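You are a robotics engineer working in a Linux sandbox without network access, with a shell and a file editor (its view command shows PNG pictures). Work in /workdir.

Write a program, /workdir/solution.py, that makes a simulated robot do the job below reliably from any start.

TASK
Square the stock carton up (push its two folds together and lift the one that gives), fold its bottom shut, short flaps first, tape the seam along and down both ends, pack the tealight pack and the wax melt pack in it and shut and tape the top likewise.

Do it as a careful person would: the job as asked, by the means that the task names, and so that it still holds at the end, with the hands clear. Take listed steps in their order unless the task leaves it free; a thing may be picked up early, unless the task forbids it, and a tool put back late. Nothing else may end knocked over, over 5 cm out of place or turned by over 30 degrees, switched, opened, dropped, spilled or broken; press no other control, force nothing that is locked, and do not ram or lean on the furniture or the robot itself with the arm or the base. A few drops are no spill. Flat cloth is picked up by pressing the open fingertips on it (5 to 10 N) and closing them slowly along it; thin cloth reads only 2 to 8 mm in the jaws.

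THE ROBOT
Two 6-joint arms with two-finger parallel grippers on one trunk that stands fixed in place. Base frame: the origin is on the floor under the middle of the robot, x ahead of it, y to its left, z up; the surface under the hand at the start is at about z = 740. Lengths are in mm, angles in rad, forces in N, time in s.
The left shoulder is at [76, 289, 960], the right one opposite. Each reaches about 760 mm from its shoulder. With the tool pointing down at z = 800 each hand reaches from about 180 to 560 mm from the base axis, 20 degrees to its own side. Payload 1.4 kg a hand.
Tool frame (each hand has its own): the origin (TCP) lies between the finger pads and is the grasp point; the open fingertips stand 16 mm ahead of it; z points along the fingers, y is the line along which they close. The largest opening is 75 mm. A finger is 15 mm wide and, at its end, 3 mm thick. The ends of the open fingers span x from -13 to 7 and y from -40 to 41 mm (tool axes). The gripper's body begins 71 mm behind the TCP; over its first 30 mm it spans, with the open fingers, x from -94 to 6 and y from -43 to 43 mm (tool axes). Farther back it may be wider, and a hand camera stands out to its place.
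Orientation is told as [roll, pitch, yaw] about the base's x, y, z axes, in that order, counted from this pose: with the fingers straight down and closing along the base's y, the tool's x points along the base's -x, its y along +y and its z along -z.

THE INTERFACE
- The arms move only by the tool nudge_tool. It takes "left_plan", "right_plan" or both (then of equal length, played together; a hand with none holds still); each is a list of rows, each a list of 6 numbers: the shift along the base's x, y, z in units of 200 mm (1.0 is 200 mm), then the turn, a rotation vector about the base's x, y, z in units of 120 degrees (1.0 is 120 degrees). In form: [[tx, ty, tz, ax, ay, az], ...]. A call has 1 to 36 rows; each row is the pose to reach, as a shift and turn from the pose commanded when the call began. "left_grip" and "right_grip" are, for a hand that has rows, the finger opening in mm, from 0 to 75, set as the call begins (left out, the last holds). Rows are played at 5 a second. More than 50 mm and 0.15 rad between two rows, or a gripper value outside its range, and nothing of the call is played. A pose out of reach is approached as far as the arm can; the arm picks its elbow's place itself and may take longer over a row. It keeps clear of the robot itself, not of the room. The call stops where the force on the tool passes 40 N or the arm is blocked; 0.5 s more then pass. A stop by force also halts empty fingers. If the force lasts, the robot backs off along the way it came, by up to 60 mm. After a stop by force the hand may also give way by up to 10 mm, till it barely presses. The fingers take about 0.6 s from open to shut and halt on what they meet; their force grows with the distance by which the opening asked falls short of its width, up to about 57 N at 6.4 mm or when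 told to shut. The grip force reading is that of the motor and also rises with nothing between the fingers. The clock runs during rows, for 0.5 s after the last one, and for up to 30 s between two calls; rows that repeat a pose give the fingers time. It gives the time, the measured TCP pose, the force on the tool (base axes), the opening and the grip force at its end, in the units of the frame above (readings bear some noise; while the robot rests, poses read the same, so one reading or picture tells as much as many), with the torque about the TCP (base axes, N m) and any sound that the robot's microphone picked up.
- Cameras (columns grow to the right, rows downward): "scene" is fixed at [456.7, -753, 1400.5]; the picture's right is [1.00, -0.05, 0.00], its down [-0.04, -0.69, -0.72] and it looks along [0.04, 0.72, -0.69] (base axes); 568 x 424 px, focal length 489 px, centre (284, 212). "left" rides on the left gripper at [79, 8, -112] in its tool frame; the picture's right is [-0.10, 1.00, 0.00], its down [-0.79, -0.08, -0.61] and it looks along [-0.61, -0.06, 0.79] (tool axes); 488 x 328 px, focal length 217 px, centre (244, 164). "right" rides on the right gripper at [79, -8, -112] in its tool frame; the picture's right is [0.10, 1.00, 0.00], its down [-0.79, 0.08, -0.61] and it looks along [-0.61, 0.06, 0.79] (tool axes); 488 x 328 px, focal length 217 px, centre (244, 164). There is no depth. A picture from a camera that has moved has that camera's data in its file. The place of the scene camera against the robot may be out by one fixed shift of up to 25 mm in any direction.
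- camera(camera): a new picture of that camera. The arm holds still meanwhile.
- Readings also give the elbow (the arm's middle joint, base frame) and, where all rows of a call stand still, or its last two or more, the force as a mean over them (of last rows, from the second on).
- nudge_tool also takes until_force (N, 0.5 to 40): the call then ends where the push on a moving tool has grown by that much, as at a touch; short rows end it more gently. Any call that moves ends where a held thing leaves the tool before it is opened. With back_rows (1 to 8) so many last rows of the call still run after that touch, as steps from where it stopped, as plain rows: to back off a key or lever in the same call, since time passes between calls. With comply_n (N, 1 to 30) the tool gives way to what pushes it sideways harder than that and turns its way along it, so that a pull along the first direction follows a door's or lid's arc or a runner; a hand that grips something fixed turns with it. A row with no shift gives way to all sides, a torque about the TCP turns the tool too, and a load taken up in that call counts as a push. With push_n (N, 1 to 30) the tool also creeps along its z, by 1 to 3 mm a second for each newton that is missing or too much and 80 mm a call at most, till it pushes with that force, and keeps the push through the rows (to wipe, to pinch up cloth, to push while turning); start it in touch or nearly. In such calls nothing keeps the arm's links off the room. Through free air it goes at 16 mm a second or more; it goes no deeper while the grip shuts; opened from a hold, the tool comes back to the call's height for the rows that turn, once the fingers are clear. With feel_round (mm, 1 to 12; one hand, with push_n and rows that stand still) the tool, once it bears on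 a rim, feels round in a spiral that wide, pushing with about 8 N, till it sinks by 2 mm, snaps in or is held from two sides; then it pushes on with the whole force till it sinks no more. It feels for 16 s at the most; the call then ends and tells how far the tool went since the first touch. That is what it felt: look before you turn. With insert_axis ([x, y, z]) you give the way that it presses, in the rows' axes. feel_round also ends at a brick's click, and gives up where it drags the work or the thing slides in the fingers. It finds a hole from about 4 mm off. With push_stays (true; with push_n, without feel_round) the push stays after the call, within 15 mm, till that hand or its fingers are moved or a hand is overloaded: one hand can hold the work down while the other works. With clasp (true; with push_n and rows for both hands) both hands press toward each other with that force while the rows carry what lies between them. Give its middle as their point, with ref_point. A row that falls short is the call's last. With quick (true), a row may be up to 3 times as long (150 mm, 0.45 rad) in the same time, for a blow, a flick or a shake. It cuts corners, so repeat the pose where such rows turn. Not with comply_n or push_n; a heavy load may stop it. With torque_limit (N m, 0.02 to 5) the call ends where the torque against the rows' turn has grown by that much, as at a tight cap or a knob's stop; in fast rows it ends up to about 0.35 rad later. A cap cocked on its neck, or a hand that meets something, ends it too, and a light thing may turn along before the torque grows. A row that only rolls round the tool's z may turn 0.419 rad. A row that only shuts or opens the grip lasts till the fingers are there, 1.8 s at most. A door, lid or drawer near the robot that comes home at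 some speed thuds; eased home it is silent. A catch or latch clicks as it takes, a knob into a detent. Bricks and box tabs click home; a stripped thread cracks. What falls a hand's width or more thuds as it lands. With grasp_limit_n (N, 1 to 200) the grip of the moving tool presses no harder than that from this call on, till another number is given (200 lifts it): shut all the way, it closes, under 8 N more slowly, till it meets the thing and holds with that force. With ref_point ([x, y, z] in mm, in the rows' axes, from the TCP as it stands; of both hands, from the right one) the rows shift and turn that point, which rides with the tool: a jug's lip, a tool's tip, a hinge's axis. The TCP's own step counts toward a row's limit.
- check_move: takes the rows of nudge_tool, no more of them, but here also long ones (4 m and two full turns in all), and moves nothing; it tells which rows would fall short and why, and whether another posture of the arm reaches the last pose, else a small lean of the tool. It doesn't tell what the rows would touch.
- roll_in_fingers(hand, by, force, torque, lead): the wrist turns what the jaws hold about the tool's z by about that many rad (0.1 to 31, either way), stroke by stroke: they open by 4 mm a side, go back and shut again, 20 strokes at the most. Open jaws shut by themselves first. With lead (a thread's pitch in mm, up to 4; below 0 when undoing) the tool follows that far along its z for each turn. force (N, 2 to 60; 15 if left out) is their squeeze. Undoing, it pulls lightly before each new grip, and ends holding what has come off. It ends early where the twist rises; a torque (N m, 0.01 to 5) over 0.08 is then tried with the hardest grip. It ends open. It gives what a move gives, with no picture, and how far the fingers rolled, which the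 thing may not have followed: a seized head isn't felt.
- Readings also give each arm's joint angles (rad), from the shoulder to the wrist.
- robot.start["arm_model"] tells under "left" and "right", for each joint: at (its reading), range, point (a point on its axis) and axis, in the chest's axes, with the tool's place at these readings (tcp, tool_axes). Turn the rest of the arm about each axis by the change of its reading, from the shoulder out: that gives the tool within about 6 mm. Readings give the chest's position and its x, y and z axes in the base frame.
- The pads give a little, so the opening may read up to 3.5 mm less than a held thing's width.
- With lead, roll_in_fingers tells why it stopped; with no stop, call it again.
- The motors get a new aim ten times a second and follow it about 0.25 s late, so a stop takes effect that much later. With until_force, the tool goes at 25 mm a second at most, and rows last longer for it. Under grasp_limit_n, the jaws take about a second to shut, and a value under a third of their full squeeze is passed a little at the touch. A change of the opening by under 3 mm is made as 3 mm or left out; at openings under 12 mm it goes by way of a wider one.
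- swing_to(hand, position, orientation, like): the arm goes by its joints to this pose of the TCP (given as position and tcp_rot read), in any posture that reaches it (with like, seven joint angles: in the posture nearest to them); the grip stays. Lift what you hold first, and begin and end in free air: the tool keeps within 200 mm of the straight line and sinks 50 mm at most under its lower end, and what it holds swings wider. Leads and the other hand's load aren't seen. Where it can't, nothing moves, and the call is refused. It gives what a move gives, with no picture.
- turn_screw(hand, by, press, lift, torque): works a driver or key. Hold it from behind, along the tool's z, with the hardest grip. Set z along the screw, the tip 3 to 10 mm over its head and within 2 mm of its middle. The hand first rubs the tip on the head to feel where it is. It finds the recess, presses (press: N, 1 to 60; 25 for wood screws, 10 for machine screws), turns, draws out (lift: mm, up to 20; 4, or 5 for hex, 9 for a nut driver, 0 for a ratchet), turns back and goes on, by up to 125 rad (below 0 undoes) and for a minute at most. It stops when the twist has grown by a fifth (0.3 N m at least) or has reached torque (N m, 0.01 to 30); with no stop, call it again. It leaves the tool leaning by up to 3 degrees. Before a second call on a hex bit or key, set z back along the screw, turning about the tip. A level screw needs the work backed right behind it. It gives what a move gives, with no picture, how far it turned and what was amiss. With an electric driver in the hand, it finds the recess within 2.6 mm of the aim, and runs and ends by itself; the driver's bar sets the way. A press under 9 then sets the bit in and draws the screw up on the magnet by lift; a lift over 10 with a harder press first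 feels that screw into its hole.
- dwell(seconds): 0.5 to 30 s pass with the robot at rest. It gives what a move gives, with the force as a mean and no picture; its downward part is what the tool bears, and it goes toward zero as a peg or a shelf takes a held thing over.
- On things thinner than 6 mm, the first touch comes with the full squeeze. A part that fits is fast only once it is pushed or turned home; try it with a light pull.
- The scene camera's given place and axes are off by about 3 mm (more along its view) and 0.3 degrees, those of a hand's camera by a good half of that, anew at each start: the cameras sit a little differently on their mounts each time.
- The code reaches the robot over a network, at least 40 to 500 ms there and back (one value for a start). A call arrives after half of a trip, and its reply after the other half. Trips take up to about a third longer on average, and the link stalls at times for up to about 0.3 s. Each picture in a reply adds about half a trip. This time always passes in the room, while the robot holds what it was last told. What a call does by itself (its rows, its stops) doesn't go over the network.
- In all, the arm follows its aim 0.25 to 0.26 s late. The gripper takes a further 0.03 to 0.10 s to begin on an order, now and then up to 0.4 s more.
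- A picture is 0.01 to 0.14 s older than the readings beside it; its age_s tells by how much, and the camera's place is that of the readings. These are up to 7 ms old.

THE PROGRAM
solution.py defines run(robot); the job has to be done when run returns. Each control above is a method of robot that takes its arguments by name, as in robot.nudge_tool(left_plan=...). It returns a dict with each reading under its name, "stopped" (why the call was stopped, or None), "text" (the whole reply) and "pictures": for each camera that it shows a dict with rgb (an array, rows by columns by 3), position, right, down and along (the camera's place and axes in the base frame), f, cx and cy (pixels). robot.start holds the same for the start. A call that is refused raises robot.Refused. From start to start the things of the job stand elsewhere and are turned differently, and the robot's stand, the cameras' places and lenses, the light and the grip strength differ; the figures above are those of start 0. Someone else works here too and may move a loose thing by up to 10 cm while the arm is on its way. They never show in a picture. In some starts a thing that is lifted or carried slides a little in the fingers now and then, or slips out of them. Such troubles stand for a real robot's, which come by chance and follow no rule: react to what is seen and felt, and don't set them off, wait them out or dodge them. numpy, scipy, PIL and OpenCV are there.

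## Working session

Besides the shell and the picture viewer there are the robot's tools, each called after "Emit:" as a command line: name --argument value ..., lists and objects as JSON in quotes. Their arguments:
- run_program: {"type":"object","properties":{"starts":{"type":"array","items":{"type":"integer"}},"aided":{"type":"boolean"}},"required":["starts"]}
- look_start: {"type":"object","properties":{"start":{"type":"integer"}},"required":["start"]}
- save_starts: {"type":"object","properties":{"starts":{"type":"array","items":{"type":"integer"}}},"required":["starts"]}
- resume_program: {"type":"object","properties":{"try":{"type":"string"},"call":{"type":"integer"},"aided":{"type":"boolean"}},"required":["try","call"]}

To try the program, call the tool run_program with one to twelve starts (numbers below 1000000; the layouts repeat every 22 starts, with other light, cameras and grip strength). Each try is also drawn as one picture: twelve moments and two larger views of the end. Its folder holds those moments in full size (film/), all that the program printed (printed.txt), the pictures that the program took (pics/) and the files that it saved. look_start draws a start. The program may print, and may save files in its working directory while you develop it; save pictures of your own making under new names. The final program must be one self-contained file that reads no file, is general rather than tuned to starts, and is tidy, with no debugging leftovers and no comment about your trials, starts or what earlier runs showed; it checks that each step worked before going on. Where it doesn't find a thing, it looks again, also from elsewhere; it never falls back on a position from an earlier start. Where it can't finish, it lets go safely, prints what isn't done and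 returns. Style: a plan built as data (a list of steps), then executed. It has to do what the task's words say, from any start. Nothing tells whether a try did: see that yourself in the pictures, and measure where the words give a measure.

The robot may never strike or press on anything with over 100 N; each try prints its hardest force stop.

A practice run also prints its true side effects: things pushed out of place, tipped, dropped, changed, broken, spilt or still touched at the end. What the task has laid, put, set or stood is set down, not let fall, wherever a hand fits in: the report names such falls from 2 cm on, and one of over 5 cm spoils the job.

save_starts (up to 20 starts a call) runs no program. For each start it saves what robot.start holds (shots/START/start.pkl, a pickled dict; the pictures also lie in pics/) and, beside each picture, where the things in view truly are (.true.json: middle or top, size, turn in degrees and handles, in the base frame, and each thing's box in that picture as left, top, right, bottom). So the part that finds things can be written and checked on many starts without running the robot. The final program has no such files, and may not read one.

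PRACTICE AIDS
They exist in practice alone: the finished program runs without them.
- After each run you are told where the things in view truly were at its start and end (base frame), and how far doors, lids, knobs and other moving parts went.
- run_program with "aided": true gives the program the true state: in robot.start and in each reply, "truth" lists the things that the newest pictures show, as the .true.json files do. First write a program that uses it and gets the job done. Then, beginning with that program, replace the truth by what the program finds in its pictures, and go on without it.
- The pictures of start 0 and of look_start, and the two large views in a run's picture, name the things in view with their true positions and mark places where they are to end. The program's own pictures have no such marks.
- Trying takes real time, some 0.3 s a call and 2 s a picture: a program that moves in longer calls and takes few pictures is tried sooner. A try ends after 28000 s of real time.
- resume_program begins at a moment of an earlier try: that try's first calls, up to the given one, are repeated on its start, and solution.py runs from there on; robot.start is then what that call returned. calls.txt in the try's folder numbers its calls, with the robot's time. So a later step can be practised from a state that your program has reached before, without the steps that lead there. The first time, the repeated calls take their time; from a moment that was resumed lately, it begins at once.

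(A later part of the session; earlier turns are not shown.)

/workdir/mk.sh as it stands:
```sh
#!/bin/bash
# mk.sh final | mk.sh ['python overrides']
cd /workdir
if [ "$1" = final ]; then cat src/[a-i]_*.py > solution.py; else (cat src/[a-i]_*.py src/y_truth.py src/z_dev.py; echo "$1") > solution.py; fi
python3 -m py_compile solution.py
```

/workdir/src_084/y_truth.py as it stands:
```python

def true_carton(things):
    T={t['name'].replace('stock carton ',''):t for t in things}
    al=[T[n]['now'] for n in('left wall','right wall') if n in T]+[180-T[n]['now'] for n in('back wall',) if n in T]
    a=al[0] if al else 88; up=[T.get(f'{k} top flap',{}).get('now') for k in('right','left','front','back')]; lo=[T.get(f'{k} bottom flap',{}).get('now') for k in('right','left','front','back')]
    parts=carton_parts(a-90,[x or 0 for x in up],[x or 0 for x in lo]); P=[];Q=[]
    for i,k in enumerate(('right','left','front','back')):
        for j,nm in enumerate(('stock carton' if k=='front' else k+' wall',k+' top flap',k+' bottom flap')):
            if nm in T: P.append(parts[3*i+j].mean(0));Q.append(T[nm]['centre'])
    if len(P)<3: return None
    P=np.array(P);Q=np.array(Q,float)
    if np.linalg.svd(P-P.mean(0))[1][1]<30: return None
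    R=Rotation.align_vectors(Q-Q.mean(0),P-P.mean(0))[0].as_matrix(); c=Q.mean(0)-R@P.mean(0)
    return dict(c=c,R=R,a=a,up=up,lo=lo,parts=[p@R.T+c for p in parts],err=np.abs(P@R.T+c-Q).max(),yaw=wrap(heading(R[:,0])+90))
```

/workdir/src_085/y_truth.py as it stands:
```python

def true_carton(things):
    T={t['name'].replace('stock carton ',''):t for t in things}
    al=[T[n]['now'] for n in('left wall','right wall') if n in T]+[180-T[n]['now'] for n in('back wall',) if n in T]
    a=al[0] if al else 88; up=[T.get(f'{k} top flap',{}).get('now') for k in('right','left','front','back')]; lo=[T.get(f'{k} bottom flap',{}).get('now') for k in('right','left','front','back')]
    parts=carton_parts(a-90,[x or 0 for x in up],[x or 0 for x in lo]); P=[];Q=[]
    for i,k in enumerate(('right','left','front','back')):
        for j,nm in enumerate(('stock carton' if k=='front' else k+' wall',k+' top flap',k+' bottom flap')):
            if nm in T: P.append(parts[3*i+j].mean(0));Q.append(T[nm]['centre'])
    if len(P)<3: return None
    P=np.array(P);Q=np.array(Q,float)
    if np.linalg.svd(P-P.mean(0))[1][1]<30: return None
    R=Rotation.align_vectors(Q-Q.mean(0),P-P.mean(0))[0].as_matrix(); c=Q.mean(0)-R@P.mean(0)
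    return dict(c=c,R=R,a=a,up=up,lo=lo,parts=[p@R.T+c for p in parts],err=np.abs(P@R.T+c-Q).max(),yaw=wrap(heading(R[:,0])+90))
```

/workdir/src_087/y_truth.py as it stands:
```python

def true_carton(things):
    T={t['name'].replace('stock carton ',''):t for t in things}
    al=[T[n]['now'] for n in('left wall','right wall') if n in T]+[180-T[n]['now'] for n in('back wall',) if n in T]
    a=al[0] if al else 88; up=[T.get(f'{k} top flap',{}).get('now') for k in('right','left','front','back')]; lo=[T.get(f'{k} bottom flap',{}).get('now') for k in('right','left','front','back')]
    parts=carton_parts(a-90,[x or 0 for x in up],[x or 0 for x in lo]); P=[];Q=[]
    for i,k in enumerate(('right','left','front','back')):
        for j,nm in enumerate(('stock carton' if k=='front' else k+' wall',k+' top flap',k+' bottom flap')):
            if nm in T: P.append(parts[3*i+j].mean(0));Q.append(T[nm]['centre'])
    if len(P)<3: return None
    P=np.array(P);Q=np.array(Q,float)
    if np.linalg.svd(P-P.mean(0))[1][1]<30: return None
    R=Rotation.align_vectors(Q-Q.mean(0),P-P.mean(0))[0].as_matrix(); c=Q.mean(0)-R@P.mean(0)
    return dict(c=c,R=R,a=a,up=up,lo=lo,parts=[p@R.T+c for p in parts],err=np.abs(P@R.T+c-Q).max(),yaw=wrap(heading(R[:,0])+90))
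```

Emit:
run_program --starts '[0,3,4,5,8,9,13,17]' --aided true

```text
start 0: the program ran to its end; ended at 506 s after 257 calls; force stops 0; side effects: none; picture: runs/090_start0/film.png
truly, at the start (base frame, mm): tealight pack middle [432.0, 136.0, 760.0], turned -108.0 degrees; stock carton inside top [443.0, -152.0, 823.0], turned -82.0 degrees; wax melt pack middle [639.0, 92.0, 758.0], turned 118.0 degrees; stock carton left bottom flap middle [396.0, -128.0, 748.0], turned to 0.0 degrees (shut 90.0, open 0.0); stock carton front bottom flap middle [396.0, -159.0, 742.0], turned to 0.0 degrees (shut 90.0, open 0.0); stock carton left wall middle [482.0, -116.0, 748.0], turned to 2.0 degrees (shut 90.0, open 0.0); stock carton back bottom flap middle [420.0, -317.0, 751.0], turned to 0.0 degrees (shut 90.0, open 0.0); stock carton right bottom flap middle [428.0, -346.0, 745.0], turned to -0.0 degrees (shut 90.0, open 0.0); stock carton back wall middle [510.0, -304.0, 751.0], turned to 178.0 degrees (shut 90.0, open 0.0); stock carton left top flap middle [569.0, -103.0, 748.0], turned to 0.0 degrees (shut 90.0, open 0.0); stock carton front top flap middle [577.0, -132.0, 742.0], turned to 0.0 degrees (shut 90.0, open 0.0); stock carton back top flap middle [600.0, -290.0, 751.0], turned to 0.0 degrees (shut 90.0, open 0.0); stock carton right top flap middle [601.0, -321.0, 745.0], turned to -0.0 degrees (shut 90.0, open 0.0); blue tape gun middle [502.0, -491.0, 769.0], turned 10.0 degrees
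truly, at the end (base frame, mm): stock carton middle [435.0, -143.0, 871.0], turned -32.0 degrees; tealight pack middle [404.0, 421.0, 760.0], turned 0.0 degrees; wax melt pack middle [396.0, 331.0, 758.0], turned 180.0 degrees; stock carton front bottom flap middle [451.0, -118.0, 949.0], turned to 48.3 degrees (shut 90.0, open 0.0); stock carton left bottom flap middle [420.0, -39.0, 913.0], turned to 98.1 degrees (shut 90.0, open 0.0); stock carton front top flap middle [436.0, -143.0, 780.0], turned to 0.9 degrees (shut 90.0, open 0.0); stock carton right bottom flap middle [543.0, -113.0, 913.0], turned to 97.5 degrees (shut 90.0, open 0.0); stock carton left wall middle [387.0, -16.0, 871.0], turned to 87.6 degrees (shut 90.0, open 0.0); stock carton back bottom flap middle [512.0, -35.0, 949.0], turned to 49.5 degrees (shut 90.0, open 0.0); stock carton right wall middle [576.0, -136.0, 871.0], turned to 87.6 degrees (shut 90.0, open 0.0); stock carton left top flap middle [388.0, -17.0, 784.0], turned to 1.3 degrees (shut 90.0, open 0.0); stock carton right top flap middle [576.0, -136.0, 784.0], turned to -0.0 degrees (shut 90.0, open 0.0); stock carton back wall middle [528.0, -9.0, 871.0], turned to 92.4 degrees (shut 90.0, open 0.0); stock carton back top flap middle [528.0, -9.0, 780.0], turned to 0.9 degrees (shut 90.0, open 0.0); blue tape gun middle [707.0, -436.0, 789.0], turned 147.0 degrees
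truly, parts that move: stock carton left bottom flap turns from 90 (shut) to 0 (open) degrees: 0 at the start, -2.3 to 161.6 on the way, 98.1 at the end; stock carton front bottom flap turns from 90 (shut) to 0 (open) degrees: 0 at the start, -1.5 to 90.5 on the way, 48.3 at the end; stock carton left wall turns from 90 (shut) to 0 (open) degrees: 2 at the start, 2 to 135 on the way, 87.6 at the end; stock carton back bottom flap turns from 90 (shut) to 0 (open) degrees: 0 at the start, 0 to 90.6 on the way, 49.5 at the end; stock carton right bottom flap turns from 90 (shut) to 0 (open) degrees: -0 at the start, -1.9 to 161.9 on the way, 97.5 at the end; stock carton back wall turns from 90 (shut) to 0 (open) degrees: 178 at the start, 45 to 178 on the way, 92.4 at the end; stock carton left top flap turns from 90 (shut) to 0 (open) degrees: 0 at the start, 0 to 2.2 on the way, 1.3 at the end; stock carton front top flap turns from 90 (shut) to 0 (open) degrees: 0 at the start, -0.2 to 2.6 on the way, 0.9 at the end
Could not drop test: the tape gun is out of reach

start 3: the program ran to its end; ended at 374 s after 200 calls; force stops 0; side effects: none; picture: runs/090_start3/film.png
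truly, at the start (base frame, mm): stock carton middle [406.0, -32.0, 742.0], turned -77.0 degrees; tealight pack middle [532.0, 343.0, 760.0], turned 118.0 degrees; stock carton inside top [362.0, -42.0, 823.0], turned -77.0 degrees; wax melt pack middle [650.0, 89.0, 758.0], turned -68.0 degrees; stock carton front bottom flap middle [317.0, -52.0, 742.0], turned to 0.0 degrees (shut 90.0, open 0.0); stock carton left bottom flap middle [314.0, -22.0, 748.0], turned to 0.0 degrees (shut 90.0, open 0.0); stock carton back bottom flap middle [353.0, -208.0, 751.0], turned to 0.0 degrees (shut 90.0, open 0.0); stock carton left wall middle [399.0, -2.0, 748.0], turned to 2.0 degrees (shut 90.0, open 0.0); stock carton back wall middle [442.0, -187.0, 751.0], turned to 178.0 degrees (shut 90.0, open 0.0); stock carton front top flap middle [495.0, -11.0, 742.0], turned to 0.0 degrees (shut 90.0, open 0.0); stock carton left top flap middle [484.0, 17.0, 748.0], turned to 0.0 degrees (shut 90.0, open 0.0); stock carton back top flap middle [531.0, -167.0, 751.0], turned to 0.0 degrees (shut 90.0, open 0.0); blue tape gun middle [502.0, -441.0, 769.0], turned 10.0 degrees
truly, at the end (base frame, mm): stock carton middle [417.0, -121.0, 871.0], turned -39.0 degrees; tealight pack middle [419.0, 415.0, 760.0], turned 180.0 degrees; stock carton inside top [468.0, -57.0, 916.0], turned -39.0 degrees; wax melt pack middle [408.0, 326.0, 758.0], turned 0.0 degrees; stock carton front bottom flap middle [436.0, -97.0, 949.0], turned to 48.3 degrees (shut 90.0, open 0.0); stock carton right bottom flap middle [528.0, -103.0, 913.0], turned to 97.7 degrees (shut 90.0, open 0.0); stock carton front top flap middle [418.0, -120.0, 780.0], turned to 0.6 degrees (shut 90.0, open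 0.0); stock carton left bottom flap middle [414.0, -16.0, 913.0], turned to 96.7 degrees (shut 90.0, open 0.0); stock carton right wall middle [558.0, -129.0, 871.0], turned to 87.6 degrees (shut 90.0, open 0.0); stock carton left wall middle [384.0, 11.0, 871.0], turned to 87.6 degrees (shut 90.0, open 0.0); stock carton back bottom flap middle [506.0, -21.0, 949.0], turned to 49.1 degrees (shut 90.0, open 0.0); stock carton right top flap middle [558.0, -129.0, 784.0], turned to 0.7 degrees (shut 90.0, open 0.0); stock carton left top flap middle [385.0, 11.0, 784.0], turned to 1.2 degrees (shut 90.0, open 0.0); stock carton back wall middle [525.0, 3.0, 871.0], turned to 92.4 degrees (shut 90.0, open 0.0)
truly, parts that move: stock carton front bottom flap turns from 90 (shut) to 0 (open) degrees: 0 at the start, -1.5 to 90.4 on the way, 48.3 at the end; stock carton left bottom flap turns from 90 (shut) to 0 (open) degrees: 0 at the start, -0.7 to 159.4 on the way, 96.7 at the end; stock carton back bottom flap turns from 90 (shut) to 0 (open) degrees: 0 at the start, 0 to 90.5 on the way, 49.1 at the end; stock carton left wall turns from 90 (shut) to 0 (open) degrees: 2 at the start, 2 to 135 on the way, 87.6 at the end; stock carton back wall turns from 90 (shut) to 0 (open) degrees: 178 at the start, 45 to 178 on the way, 92.4 at the end; stock carton front top flap turns from 90 (shut) to 0 (open) degrees: 0 at the start, 0 to 2.4 on the way, 0.6 at the end; stock carton left top flap turns from 90 (shut) to 0 (open) degrees: 0 at the start, 0 to 1.7 on the way, 1.2 at the end; stock carton back top flap turns from 90 (shut) to 0 (open) degrees: 0 at the start, -0.1 to 1.8 on the way, 0.4 at the end
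Could not set the packs aside: stopped in row 4 (left hand): the held thing left the tool; the commanded pose is now the measured one
Could not drop test: the tape gun is out of reach

start 4: the program ran to its end; ended at 367 s after 201 calls; force stops 0; side effects: none; picture: runs/090_start4/film.png
truly, at the start (base frame, mm): stock carton middle [501.0, -134.0, 742.0], turned -87.0 degrees; tealight pack middle [589.0, 176.0, 760.0], turned -163.0 degrees; stock carton inside top [457.0, -137.0, 823.0], turned -87.0 degrees; wax melt pack middle [741.0, 151.0, 758.0], turned 85.0 degrees; stock carton back bottom flap middle [419.0, -299.0, 751.0], turned to 0.0 degrees (shut 90.0, open 0.0); stock carton back wall middle [510.0, -294.0, 751.0], turned to 178.0 degrees (shut 90.0, open 0.0)
truly, at the end (base frame, mm): stock carton middle [389.0, -117.0, 871.0], turned -36.0 degrees; tealight pack middle [461.0, 420.0, 760.0], turned -180.0 degrees; wax melt pack middle [468.0, 330.0, 758.0], turned 0.0 degrees; stock carton front bottom flap middle [407.0, -92.0, 949.0], turned to 47.9 degrees (shut 90.0, open 0.0); stock carton right bottom flap middle [498.0, -94.0, 914.0], turned to 96.0 degrees (shut 90.0, open 0.0); stock carton front top flap middle [389.0, -116.0, 780.0], turned to 1.3 degrees (shut 90.0, open 0.0); stock carton right wall middle [530.0, -119.0, 871.0], turned to 87.6 degrees (shut 90.0, open 0.0); stock carton left bottom flap middle [382.0, -12.0, 914.0], turned to 96.0 degrees (shut 90.0, open 0.0); stock carton left wall middle [350.0, 14.0, 871.0], turned to 87.6 degrees (shut 90.0, open 0.0); stock carton back bottom flap middle [473.0, -14.0, 949.0], turned to 48.9 degrees (shut 90.0, open 0.0); stock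 carton right top flap middle [529.0, -119.0, 784.0], turned to 1.1 degrees (shut 90.0, open 0.0); stock carton back wall middle [491.0, 11.0, 871.0], turned to 92.4 degrees (shut 90.0, open 0.0); stock carton left top flap middle [351.0, 13.0, 784.0], turned to 1.2 degrees (shut 90.0, open 0.0)
truly, parts that move: stock carton back bottom flap turns from 90 (shut) to 0 (open) degrees: 0 at the start, 0 to 90.5 on the way, 48.9 at the end; stock carton back wall turns from 90 (shut) to 0 (open) degrees: 178 at the start, 45 to 178 on the way, 92.4 at the end; stock carton back top flap turns from 90 (shut) to 0 (open) degrees: 0 at the start, -0.3 to 2 on the way, 1.4 at the end; stock carton front bottom flap turns from 90 (shut) to 0 (open) degrees: 0 at the start, -1.5 to 90.4 on the way, 47.9 at the end; stock carton left bottom flap turns from 90 (shut) to 0 (open) degrees: 0 at the start, -1.2 to 158.8 on the way, 96 at the end; stock carton left wall turns from 90 (shut) to 0 (open) degrees: 2 at the start, 2 to 135 on the way, 87.6 at the end; stock carton left top flap turns from 90 (shut) to 0 (open) degrees: 0 at the start, 0 to 2.6 on the way, 1.2 at the end; stock carton right bottom flap turns from 90 (shut) to 0 (open) degrees: -0 at the start, -1.7 to 158.6 on the way, 96 at the end
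Could not drop test: the tape gun is out of reach

start 5: the program ran to its end; ended at 369 s after 183 calls; force stops 0; side effects: none; picture: runs/090_start5/film.png
truly, at the start (base frame, mm): tealight pack middle [493.0, 261.0, 760.0], turned 87.0 degrees; stock carton inside top [481.0, -156.0, 823.0], turned -87.0 degrees; wax melt pack middle [638.0, 84.0, 758.0], turned -38.0 degrees; stock carton left bottom flap middle [437.0, -128.0, 748.0], turned to 0.0 degrees (shut 90.0, open 0.0); stock carton front bottom flap middle [435.0, -158.0, 742.0], turned to 0.0 degrees (shut 90.0, open 0.0); stock carton back bottom flap middle [442.0, -318.0, 751.0], turned to 0.0 degrees (shut 90.0, open 0.0); stock carton left wall middle [525.0, -124.0, 748.0], turned to 2.0 degrees (shut 90.0, open 0.0); stock carton back wall middle [534.0, -313.0, 751.0], turned to 178.0 degrees (shut 90.0, open 0.0); stock carton left top flap middle [612.0, -119.0, 748.0], turned to 0.0 degrees (shut 90.0, open 0.0); stock carton front top flap middle [617.0, -149.0, 742.0], turned to 0.0 degrees (shut 90.0, open 0.0); stock carton back top flap middle [625.0, -309.0, 751.0], turned to 0.0 degrees (shut 90.0, open 0.0)
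truly, at the end (base frame, mm): stock carton middle [449.0, -139.0, 871.0], turned -32.0 degrees; tealight pack middle [418.0, 423.0, 760.0], turned -179.0 degrees; wax melt pack middle [414.0, 334.0, 758.0], turned 1.0 degrees; stock carton front bottom flap middle [465.0, -113.0, 949.0], turned to 48.6 degrees (shut 90.0, open 0.0); stock carton left bottom flap middle [434.0, -35.0, 914.0], turned to 95.5 degrees (shut 90.0, open 0.0); stock carton front top flap middle [449.0, -139.0, 780.0], turned to 0.4 degrees (shut 90.0, open 0.0); stock carton right bottom flap middle [557.0, -108.0, 913.0], turned to 97.6 degrees (shut 90.0, open 0.0); stock carton left wall middle [401.0, -12.0, 871.0], turned to 87.6 degrees (shut 90.0, open 0.0); stock carton right wall middle [590.0, -131.0, 871.0], turned to 87.6 degrees (shut 90.0, open 0.0); stock carton back bottom flap middle [526.0, -30.0, 949.0], turned to 49.4 degrees (shut 90.0, open 0.0); stock carton left top flap middle [402.0, -12.0, 784.0], turned to 1.1 degrees (shut 90.0, open 0.0); stock carton right top flap middle [590.0, -131.0, 784.0], turned to -0.0 degrees (shut 90.0, open 0.0); stock carton back wall middle [542.0, -4.0, 871.0], turned to 92.4 degrees (shut 90.0, open 0.0); blue tape gun middle [699.0, -406.0, 789.0], turned 109.0 degrees; stock carton back top flap middle [542.0, -5.0, 780.0], turned to 1.0 degrees (shut 90.0, open 0.0)
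truly, parts that move: stock carton left bottom flap turns from 90 (shut) to 0 (open) degrees: 0 at the start, -2.2 to 157.3 on the way, 95.5 at the end; stock carton front bottom flap turns from 90 (shut) to 0 (open) degrees: 0 at the start, -1.5 to 90.4 on the way, 48.6 at the end; stock carton back bottom flap turns from 90 (shut) to 0 (open) degrees: 0 at the start, 0 to 90.5 on the way, 49.4 at the end; stock carton left wall turns from 90 (shut) to 0 (open) degrees: 2 at the start, 2 to 135 on the way, 87.6 at the end; stock carton back wall turns from 90 (shut) to 0 (open) degrees: 178 at the start, 45 to 178 on the way, 92.4 at the end; stock carton left top flap turns from 90 (shut) to 0 (open) degrees: 0 at the start, 0 to 2.1 on the way, 1.1 at the end; stock carton front top flap turns from 90 (shut) to 0 (open) degrees: 0 at the start, -0.3 to 2.2 on the way, 0.4 at the end; stock carton back top flap turns from 90 (shut) to 0 (open) degrees: 0 at the start, 0 to 1.5 on the way, 1 at the end
Could not drop test: the tape gun is out of reach

start 8: the program ran to its end; ended at 334 s after 179 calls; force stops 0; side effects: none; picture: runs/090_start8/film.png
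truly, at the start (base frame, mm): stock carton middle [404.0, -184.0, 742.0], turned -83.0 degrees; tealight pack middle [505.0, 80.0, 760.0], turned -163.0 degrees; stock carton inside top [360.0, -189.0, 823.0], turned -83.0 degrees; wax melt pack middle [364.0, 87.0, 758.0], turned 104.0 degrees; stock carton front bottom flap middle [314.0, -195.0, 742.0], turned to 0.0 degrees (shut 90.0, open 0.0); stock carton left bottom flap middle [314.0, -165.0, 748.0], turned to 0.0 degrees (shut 90.0, open 0.0); stock carton back bottom flap middle [334.0, -354.0, 751.0], turned to 0.0 degrees (shut 90.0, open 0.0); stock carton left wall middle [400.0, -154.0, 748.0], turned to 2.0 degrees (shut 90.0, open 0.0); stock carton back wall middle [425.0, -342.0, 751.0], turned to 178.0 degrees (shut 90.0, open 0.0); stock carton left top flap middle [487.0, -143.0, 748.0], turned to 0.0 degrees (shut 90.0, open 0.0); stock carton front top flap middle [495.0, -172.0, 742.0], turned to 0.0 degrees (shut 90.0, open 0.0); stock carton back top flap middle [515.0, -331.0, 751.0], turned to 0.0 degrees (shut 90.0, open 0.0); blue tape gun middle [452.0, -541.0, 769.0], turned 10.0 degrees
truly, at the end (base frame, mm): stock carton middle [445.0, -137.0, 871.0], turned -32.0 degrees; tealight pack middle [403.0, 330.0, 760.0], turned -179.0 degrees; stock carton inside top [488.0, -67.0, 916.0], turned -32.0 degrees; stock carton front bottom flap middle [461.0, -111.0, 949.0], turned to 48.2 degrees (shut 90.0, open 0.0); stock carton left bottom flap middle [429.0, -32.0, 913.0], turned to 97.0 degrees (shut 90.0, open 0.0); stock carton front top flap middle [446.0, -136.0, 780.0], turned to 0.6 degrees (shut 90.0, open 0.0); stock carton right bottom flap middle [553.0,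 -105.0, 913.0], turned to 97.3 degrees (shut 90.0, open 0.0); stock carton left wall middle [396.0, -10.0, 871.0], turned to 87.6 degrees (shut 90.0, open 0.0); stock carton back bottom flap middle [520.0, -27.0, 949.0], turned to 49.4 degrees (shut 90.0, open 0.0); stock carton right wall middle [586.0, -127.0, 871.0], turned to 87.6 degrees (shut 90.0, open 0.0); stock carton left top flap middle [397.0, -10.0, 784.0], turned to 1.2 degrees (shut 90.0, open 0.0); stock carton right top flap middle [586.0, -127.0, 784.0], turned to -0.0 degrees (shut 90.0, open 0.0); stock carton back wall middle [537.0, -1.0, 871.0], turned to 92.4 degrees (shut 90.0, open 0.0); stock carton back top flap middle [536.0, -1.0, 780.0], turned to 0.8 degrees (shut 90.0, open 0.0); blue tape gun middle [713.0, -390.0, 789.0], turned 117.0 degrees
truly, parts that move: stock carton front bottom flap turns from 90 (shut) to 0 (open) degrees: 0 at the start, -1.5 to 90.5 on the way, 48.2 at the end; stock carton left bottom flap turns from 90 (shut) to 0 (open) degrees: 0 at the start, -2.4 to 159.9 on the way, 97 at the end; stock carton back bottom flap turns from 90 (shut) to 0 (open) degrees: 0 at the start, 0 to 90.6 on the way, 49.4 at the end; stock carton left wall turns from 90 (shut) to 0 (open) degrees: 2 at the start, 2 to 135 on the way, 87.6 at the end; stock carton back wall turns from 90 (shut) to 0 (open) degrees: 178 at the start, 45 to 178 on the way, 92.4 at the end; stock carton left top flap turns from 90 (shut) to 0 (open) degrees: 0 at the start, 0 to 2 on the way, 1.2 at the end; stock carton front top flap turns from 90 (shut) to 0 (open) degrees: 0 at the start, -0.9 to 1.4 on the way, 0.6 at the end; stock carton back top flap turns from 90 (shut) to 0 (open) degrees: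 0 at the start, -0.6 to 2.2 on the way, 0.8 at the end
Could not drop test: something is in the fingers' way

start 9: the program ran to its end; ended at 324 s after 175 calls; force stops 0; side effects: none; picture: runs/090_start9/film.png
truly, at the start (base frame, mm): stock carton middle [473.0, -70.0, 742.0], turned -90.0 degrees; tealight pack middle [422.0, 255.0, 760.0], turned 95.0 degrees; stock carton inside top [428.0, -70.0, 823.0], turned -90.0 degrees; wax melt pack middle [617.0, 223.0, 758.0], turned -167.0 degrees; blue tape gun middle [502.0, -491.0, 769.0], turned 10.0 degrees; stock carton back bottom flap middle [382.0, -230.0, 751.0], turned to 0.0 degrees (shut 90.0, open 0.0); stock carton back wall middle [473.0, -230.0, 751.0], turned to 178.0 degrees (shut 90.0, open 0.0); stock carton back top flap middle [564.0, -230.0, 751.0], turned to 0.0 degrees (shut 90.0, open 0.0)
truly, at the end (base frame, mm): stock carton middle [436.0, -146.0, 871.0], turned -31.0 degrees; tealight pack middle [392.0, 411.0, 760.0], turned -180.0 degrees; wax melt pack middle [387.0, 321.0, 758.0], turned 179.0 degrees; stock carton front bottom flap middle [452.0, -120.0, 949.0], turned to 48.2 degrees (shut 90.0, open 0.0); stock carton left bottom flap middle [419.0, -41.0, 913.0], turned to 97.0 degrees (shut 90.0, open 0.0); stock carton front top flap middle [437.0, -145.0, 780.0], turned to 0.8 degrees (shut 90.0, open 0.0); stock carton right bottom flap middle [543.0, -113.0, 912.0], turned to 98.1 degrees (shut 90.0, open 0.0); stock carton left wall middle [385.0, -19.0, 871.0], turned to 88.1 degrees (shut 90.0, open 0.0); stock carton back bottom flap middle [510.0, -35.0, 949.0], turned to 49.3 degrees (shut 90.0, open 0.0); stock carton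 right wall middle [577.0, -135.0, 871.0], turned to 88.1 degrees (shut 90.0, open 0.0); stock carton left top flap middle [386.0, -19.0, 784.0], turned to 1.1 degrees (shut 90.0, open 0.0); stock carton right top flap middle [577.0, -135.0, 784.0], turned to -0.0 degrees (shut 90.0, open 0.0); stock carton back wall middle [526.0, -8.0, 871.0], turned to 91.9 degrees (shut 90.0, open 0.0); stock carton back top flap middle [525.0, -9.0, 780.0], turned to 0.5 degrees (shut 90.0, open 0.0)
truly, parts that move: stock carton back bottom flap turns from 90 (shut) to 0 (open) degrees: 0 at the start, 0 to 90.7 on the way, 49.3 at the end; stock carton back wall turns from 90 (shut) to 0 (open) degrees: 178 at the start, 45 to 178 on the way, 91.9 at the end; stock carton back top flap turns from 90 (shut) to 0 (open) degrees: 0 at the start, 0 to 1.8 on the way, 0.5 at the end; stock carton left bottom flap turns from 90 (shut) to 0 (open) degrees: 0 at the start, -1.4 to 159.5 on the way, 97 at the end; stock carton left wall turns from 90 (shut) to 0 (open) degrees: 2 at the start, 2 to 135 on the way, 88.1 at the end; stock carton front bottom flap turns from 90 (shut) to 0 (open) degrees: 0 at the start, -1.5 to 90.5 on the way, 48.2 at the end; stock carton left top flap turns from 90 (shut) to 0 (open) degrees: 0 at the start, 0 to 2.3 on the way, 1.1 at the end; stock carton front top flap turns from 90 (shut) to 0 (open) degrees: 0 at the start, 0 to 2.1 on the way, 0.8 at the end
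Could not drop test: the tape gun is out of reach

start 13: the program ran to its end; ended at 373 s after 207 calls; force stops 0; side effects: none; picture: runs/090_start13/film.png
truly, at the start (base frame, mm): tealight pack middle [496.0, 52.0, 760.0], turned -30.0 degrees; stock carton inside top [482.0, -128.0, 823.0], turned -123.0 degrees; wax melt pack middle [493.0, 261.0, 758.0], turned -14.0 degrees; stock carton back bottom flap middle [356.0, -238.0, 751.0], turned to 0.0 degrees (shut 90.0, open 0.0); stock carton right bottom flap middle [343.0, -265.0, 745.0], turned to -0.0 degrees (shut 90.0, open 0.0); stock carton front bottom flap middle [442.0, -103.0, 742.0], turned to 0.0 degrees (shut 90.0, open 0.0); stock carton left bottom flap middle [462.0, -80.0, 748.0], turned to 0.0 degrees (shut 90.0, open 0.0); stock carton back wall middle [433.0, -287.0, 751.0], turned to 178.0 degrees (shut 90.0, open 0.0); stock carton right wall middle [417.0, -312.0, 745.0], turned to 2.0 degrees (shut 90.0, open 0.0); stock carton left wall middle [536.0, -127.0, 748.0], turned to 2.0 degrees (shut 90.0, open 0.0); stock carton back top flap middle [510.0, -336.0, 751.0], turned to 0.0 degrees (shut 90.0, open 0.0); stock carton right top flap middle [491.0, -359.0, 745.0], turned to -0.0 degrees (shut 90.0, open 0.0); stock carton front top flap middle [596.0, -201.0, 742.0], turned to 0.0 degrees (shut 90.0, open 0.0); stock carton left top flap middle [609.0, -174.0, 748.0], turned to 0.0 degrees (shut 90.0, open 0.0)
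truly, at the end (base frame, mm): stock carton middle [440.0, -140.0, 871.0], turned -31.0 degrees; tealight pack middle [390.0, 329.0, 760.0], turned 1.0 degrees; wax melt pack middle [399.0, 419.0, 758.0], turned 1.0 degrees; stock carton front bottom flap middle [456.0, -114.0, 949.0], turned to 48.1 degrees (shut 90.0, open 0.0); stock carton left bottom flap middle [423.0, -36.0, 913.0], turned to 97.5 degrees (shut 90.0, open 0.0); stock carton front top flap middle [441.0, -139.0, 780.0], turned to 0.7 degrees (shut 90.0, open 0.0); stock carton right bottom flap middle [548.0, -107.0, 912.0], turned to 98.2 degrees (shut 90.0, open 0.0); stock carton left wall middle [390.0, -14.0, 871.0], turned to 87.6 degrees (shut 90.0, open 0.0); stock carton right wall middle [581.0, -129.0, 871.0], turned to 87.6 degrees (shut 90.0, open 0.0); stock carton back bottom flap middle [514.0, -29.0, 949.0], turned to 49.3 degrees (shut 90.0, open 0.0); blue tape gun middle [427.0, -528.0, 767.0], turned 30.0 degrees; stock carton left top flap middle [390.0, -14.0, 784.0], turned to 1.1 degrees (shut 90.0, open 0.0); stock carton right top flap middle [581.0, -129.0, 784.0], turned to -0.0 degrees (shut 90.0, open 0.0); stock carton back wall middle [530.0, -3.0, 871.0], turned to 92.4 degrees (shut 90.0, open 0.0); stock carton back top flap middle [530.0, -3.0, 780.0], turned to 0.7 degrees (shut 90.0, open 0.0)
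truly, parts that move: stock carton back bottom flap turns from 90 (shut) to 0 (open) degrees: 0 at the start, 0 to 90.5 on the way, 49.3 at the end; stock carton right bottom flap turns from 90 (shut) to 0 (open) degrees: -0 at the start, -2 to 161.9 on the way, 98.2 at the end; stock carton front bottom flap turns from 90 (shut) to 0 (open) degrees: 0 at the start, -1.5 to 90.5 on the way, 48.1 at the end; stock carton left bottom flap turns from 90 (shut) to 0 (open) degrees: 0 at the start, -4.9 to 160.9 on the way, 97.5 at the end; stock carton back wall turns from 90 (shut) to 0 (open) degrees: 178 at the start, 45 to 178 on the way, 92.4 at the end; stock carton right wall turns from 90 (shut) to 0 (open) degrees: 2 at the start, 2 to 135 on the way, 87.6 at the end; stock carton left wall turns from 90 (shut) to 0 (open) degrees: 2 at the start, 2 to 135 on the way, 87.6 at the end; stock carton back top flap turns from 90 (shut) to 0 (open) degrees: 0 at the start, -0.3 to 2.1 on the way, 0.7 at the end
Could not drop test: the tape gun is not in the fingers

start 17: the program ran to its end; ended at 411 s after 196 calls; force stops 0; side effects: none; picture: runs/090_start17/film.png
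truly, at the start (base frame, mm): stock carton middle [454.0, -121.0, 742.0], turned -117.0 degrees; tealight pack middle [345.0, 75.0, 760.0], turned -157.0 degrees; stock carton inside top [415.0, -101.0, 823.0], turned -117.0 degrees; wax melt pack middle [528.0, 133.0, 758.0], turned 154.0 degrees; stock carton back bottom flap middle [300.0, -222.0, 751.0], turned to 0.0 degrees (shut 90.0, open 0.0); stock carton back wall middle [381.0, -264.0, 751.0], turned to 178.0 degrees (shut 90.0, open 0.0); stock carton front bottom flap middle [373.0, -80.0, 742.0], turned to 0.0 degrees (shut 90.0, open 0.0); stock carton back top flap middle [462.0, -305.0, 751.0], turned to 0.0 degrees (shut 90.0, open 0.0); stock carton left bottom flap middle [390.0, -55.0, 748.0], turned to 0.0 degrees (shut 90.0, open 0.0); stock carton left wall middle [468.0, -95.0, 748.0], turned to 2.0 degrees (shut 90.0, open 0.0); stock carton front top flap middle [535.0, -163.0, 742.0], turned to 0.0 degrees (shut 90.0, open 0.0); stock carton left top flap middle [546.0, -134.0, 748.0], turned to 0.0 degrees (shut 90.0, open 0.0); blue tape gun middle [452.0, -591.0, 769.0], turned 10.0 degrees
truly, at the end (base frame, mm): stock carton middle [432.0, -141.0, 871.0], turned -31.0 degrees; tealight pack middle [397.0, 417.0, 760.0], turned -180.0 degrees; wax melt pack middle [391.0, 325.0, 758.0], turned 180.0 degrees; stock carton front bottom flap middle [448.0, -115.0, 949.0], turned to 48.4 degrees (shut 90.0, open 0.0); stock carton left bottom flap middle [415.0, -37.0, 913.0], turned to 97.8 degrees (shut 90.0, open 0.0); stock carton front top flap middle [433.0, -141.0, 780.0], turned to 1.0 degrees (shut 90.0, open 0.0); stock carton right bottom flap middle [540.0, -108.0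, 912.0], turned to 98.7 degrees (shut 90.0, open 0.0); stock carton left wall middle [381.0, -15.0, 871.0], turned to 87.6 degrees (shut 90.0, open 0.0); stock carton back bottom flap middle [506.0, -31.0, 948.0], turned to 49.7 degrees (shut 90.0, open 0.0); stock carton right wall middle [573.0, -130.0, 871.0], turned to 87.6 degrees (shut 90.0, open 0.0); blue tape gun middle [500.0, -511.0, 769.0], turned 61.0 degrees; stock carton left top flap middle [382.0, -16.0, 784.0], turned to 1.2 degrees (shut 90.0, open 0.0); stock carton right top flap middle [573.0, -130.0, 784.0], turned to 0.0 degrees (shut 90.0, open 0.0); stock carton back wall middle [522.0, -4.0, 871.0], turned to 92.4 degrees (shut 90.0, open 0.0); stock carton back top flap middle [522.0, -4.0, 780.0], turned to 0.4 degrees (shut 90.0, open 0.0)
truly, parts that move: stock carton back bottom flap turns from 90 (shut) to 0 (open) degrees: 0 at the start, 0 to 90.6 on the way, 49.7 at the end; stock carton back wall turns from 90 (shut) to 0 (open) degrees: 178 at the start, 45 to 178 on the way, 92.4 at the end; stock carton front bottom flap turns from 90 (shut) to 0 (open) degrees: 0 at the start, -1.5 to 90.5 on the way, 48.4 at the end; stock carton back top flap turns from 90 (shut) to 0 (open) degrees: 0 at the start, 0 to 1.3 on the way, 0.4 at the end; stock carton left bottom flap turns from 90 (shut) to 0 (open) degrees: 0 at the start, -0.7 to 160.7 on the way, 97.8 at the end; stock carton left wall turns from 90 (shut) to 0 (open) degrees: 2 at the start, 2 to 135 on the way, 87.6 at the end; stock carton front top flap turns from 90 (shut) to 0 (open) degrees: 0 at the start, 0 to 2 on the way, 1 at the end; stock carton left top flap turns from 90 (shut) to 0 (open) degrees: 0 at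 the start, 0 to 1.4 on the way, 1.2 at the end
Could not drop test: stopped in row 30 (right hand): the held thing left the tool; the commanded pose is now the measured one
```

```bash
cd /workdir && for d in runs/090*; do echo "= $d $(grep -o 'edge [0-9]*' $d/out.txt)"; grep -E '^ (DROP|GUN)|PRINT Could not drop' $d/out.txt | sed -E 's/ d \([^)]*\)//; s/, [0-9.]+, [0-9]+\)/)/; s/PRINT Could not drop test//' | uniq | cut -c1-70 | tr '\n' ';'; echo; done
```

```text
= runs/090_start0 edge 286
 DROP 0.29 (536,-453,925); GUN (598,-516,769) r 580 tilt 0 rest (0) yaw 114; GUN (479,-470,769) r 452 tilt 0 rest (0) yaw 89; GUN (478,-472,769) r 452 tilt 0 rest (0) yaw -2; DROP 0.44 (585,-412,959); GUN (707,-436,789) r 661 tilt 90 rest (-90) yaw 147;: the tape gun is out of reach;
= runs/090_start13 edge 286
 DROP 0.83 (672,-269,1066); GUN (615,-336,767) r 556 tilt 176 rest (180) yaw 110; GUN (457,-465,961) r 430 tilt 157 rest (180) yaw -12; GUN (412,-566,992) r 441 tilt 142 rest (180) yaw 53;: the tape gun is not in the fingers;
= runs/090_start17 edge 238
 DROP 0.28 (535,-454,923); GUN (536,-612,789) r 569 tilt 90 rest (-90) yaw 96; GUN (478,-467,769) r 450 tilt 0 rest (0) yaw 175;: stopped in row 30 (right hand): the held thing left the tool; the co;
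= runs/090_start3 edge 274
 DROP 0.87 (673,-257,1082); GUN (785,-293,769) r 725 tilt 0 rest (0) yaw 116;: the tape gun is out of reach;
= runs/090_start4 edge 394
 DROP 0.92 (672,-240,1102); GUN (880,-300,769) r 820 tilt 0 rest (0) yaw 121;: the tape gun is out of reach;
= runs/090_start5 edge 326
 DROP 0.70 (646,-329,1029); GUN (699,-406,789) r 648 tilt 90 rest (-90) yaw 109;: the tape gun is out of reach;
= runs/090_start8 edge 230
 DROP 0.57 (620,-370,992); GUN (685,-387,789) r 631 tilt 90 rest (-90) yaw 119;: something is in the fingers' way;
= runs/090_start9 edge 290
 DROP 0.73 (655,-312,1039); GUN (815,-419,769) r 764 tilt 0 rest (0) yaw 124;: the tape gun is out of reach;
```

```bash
cd /workdir && cp -r src src_090_fetch && cp src_087/*.py src/ && ./mk.sh final && cmp solution.py final_089.py && echo same
```

```text
same
```

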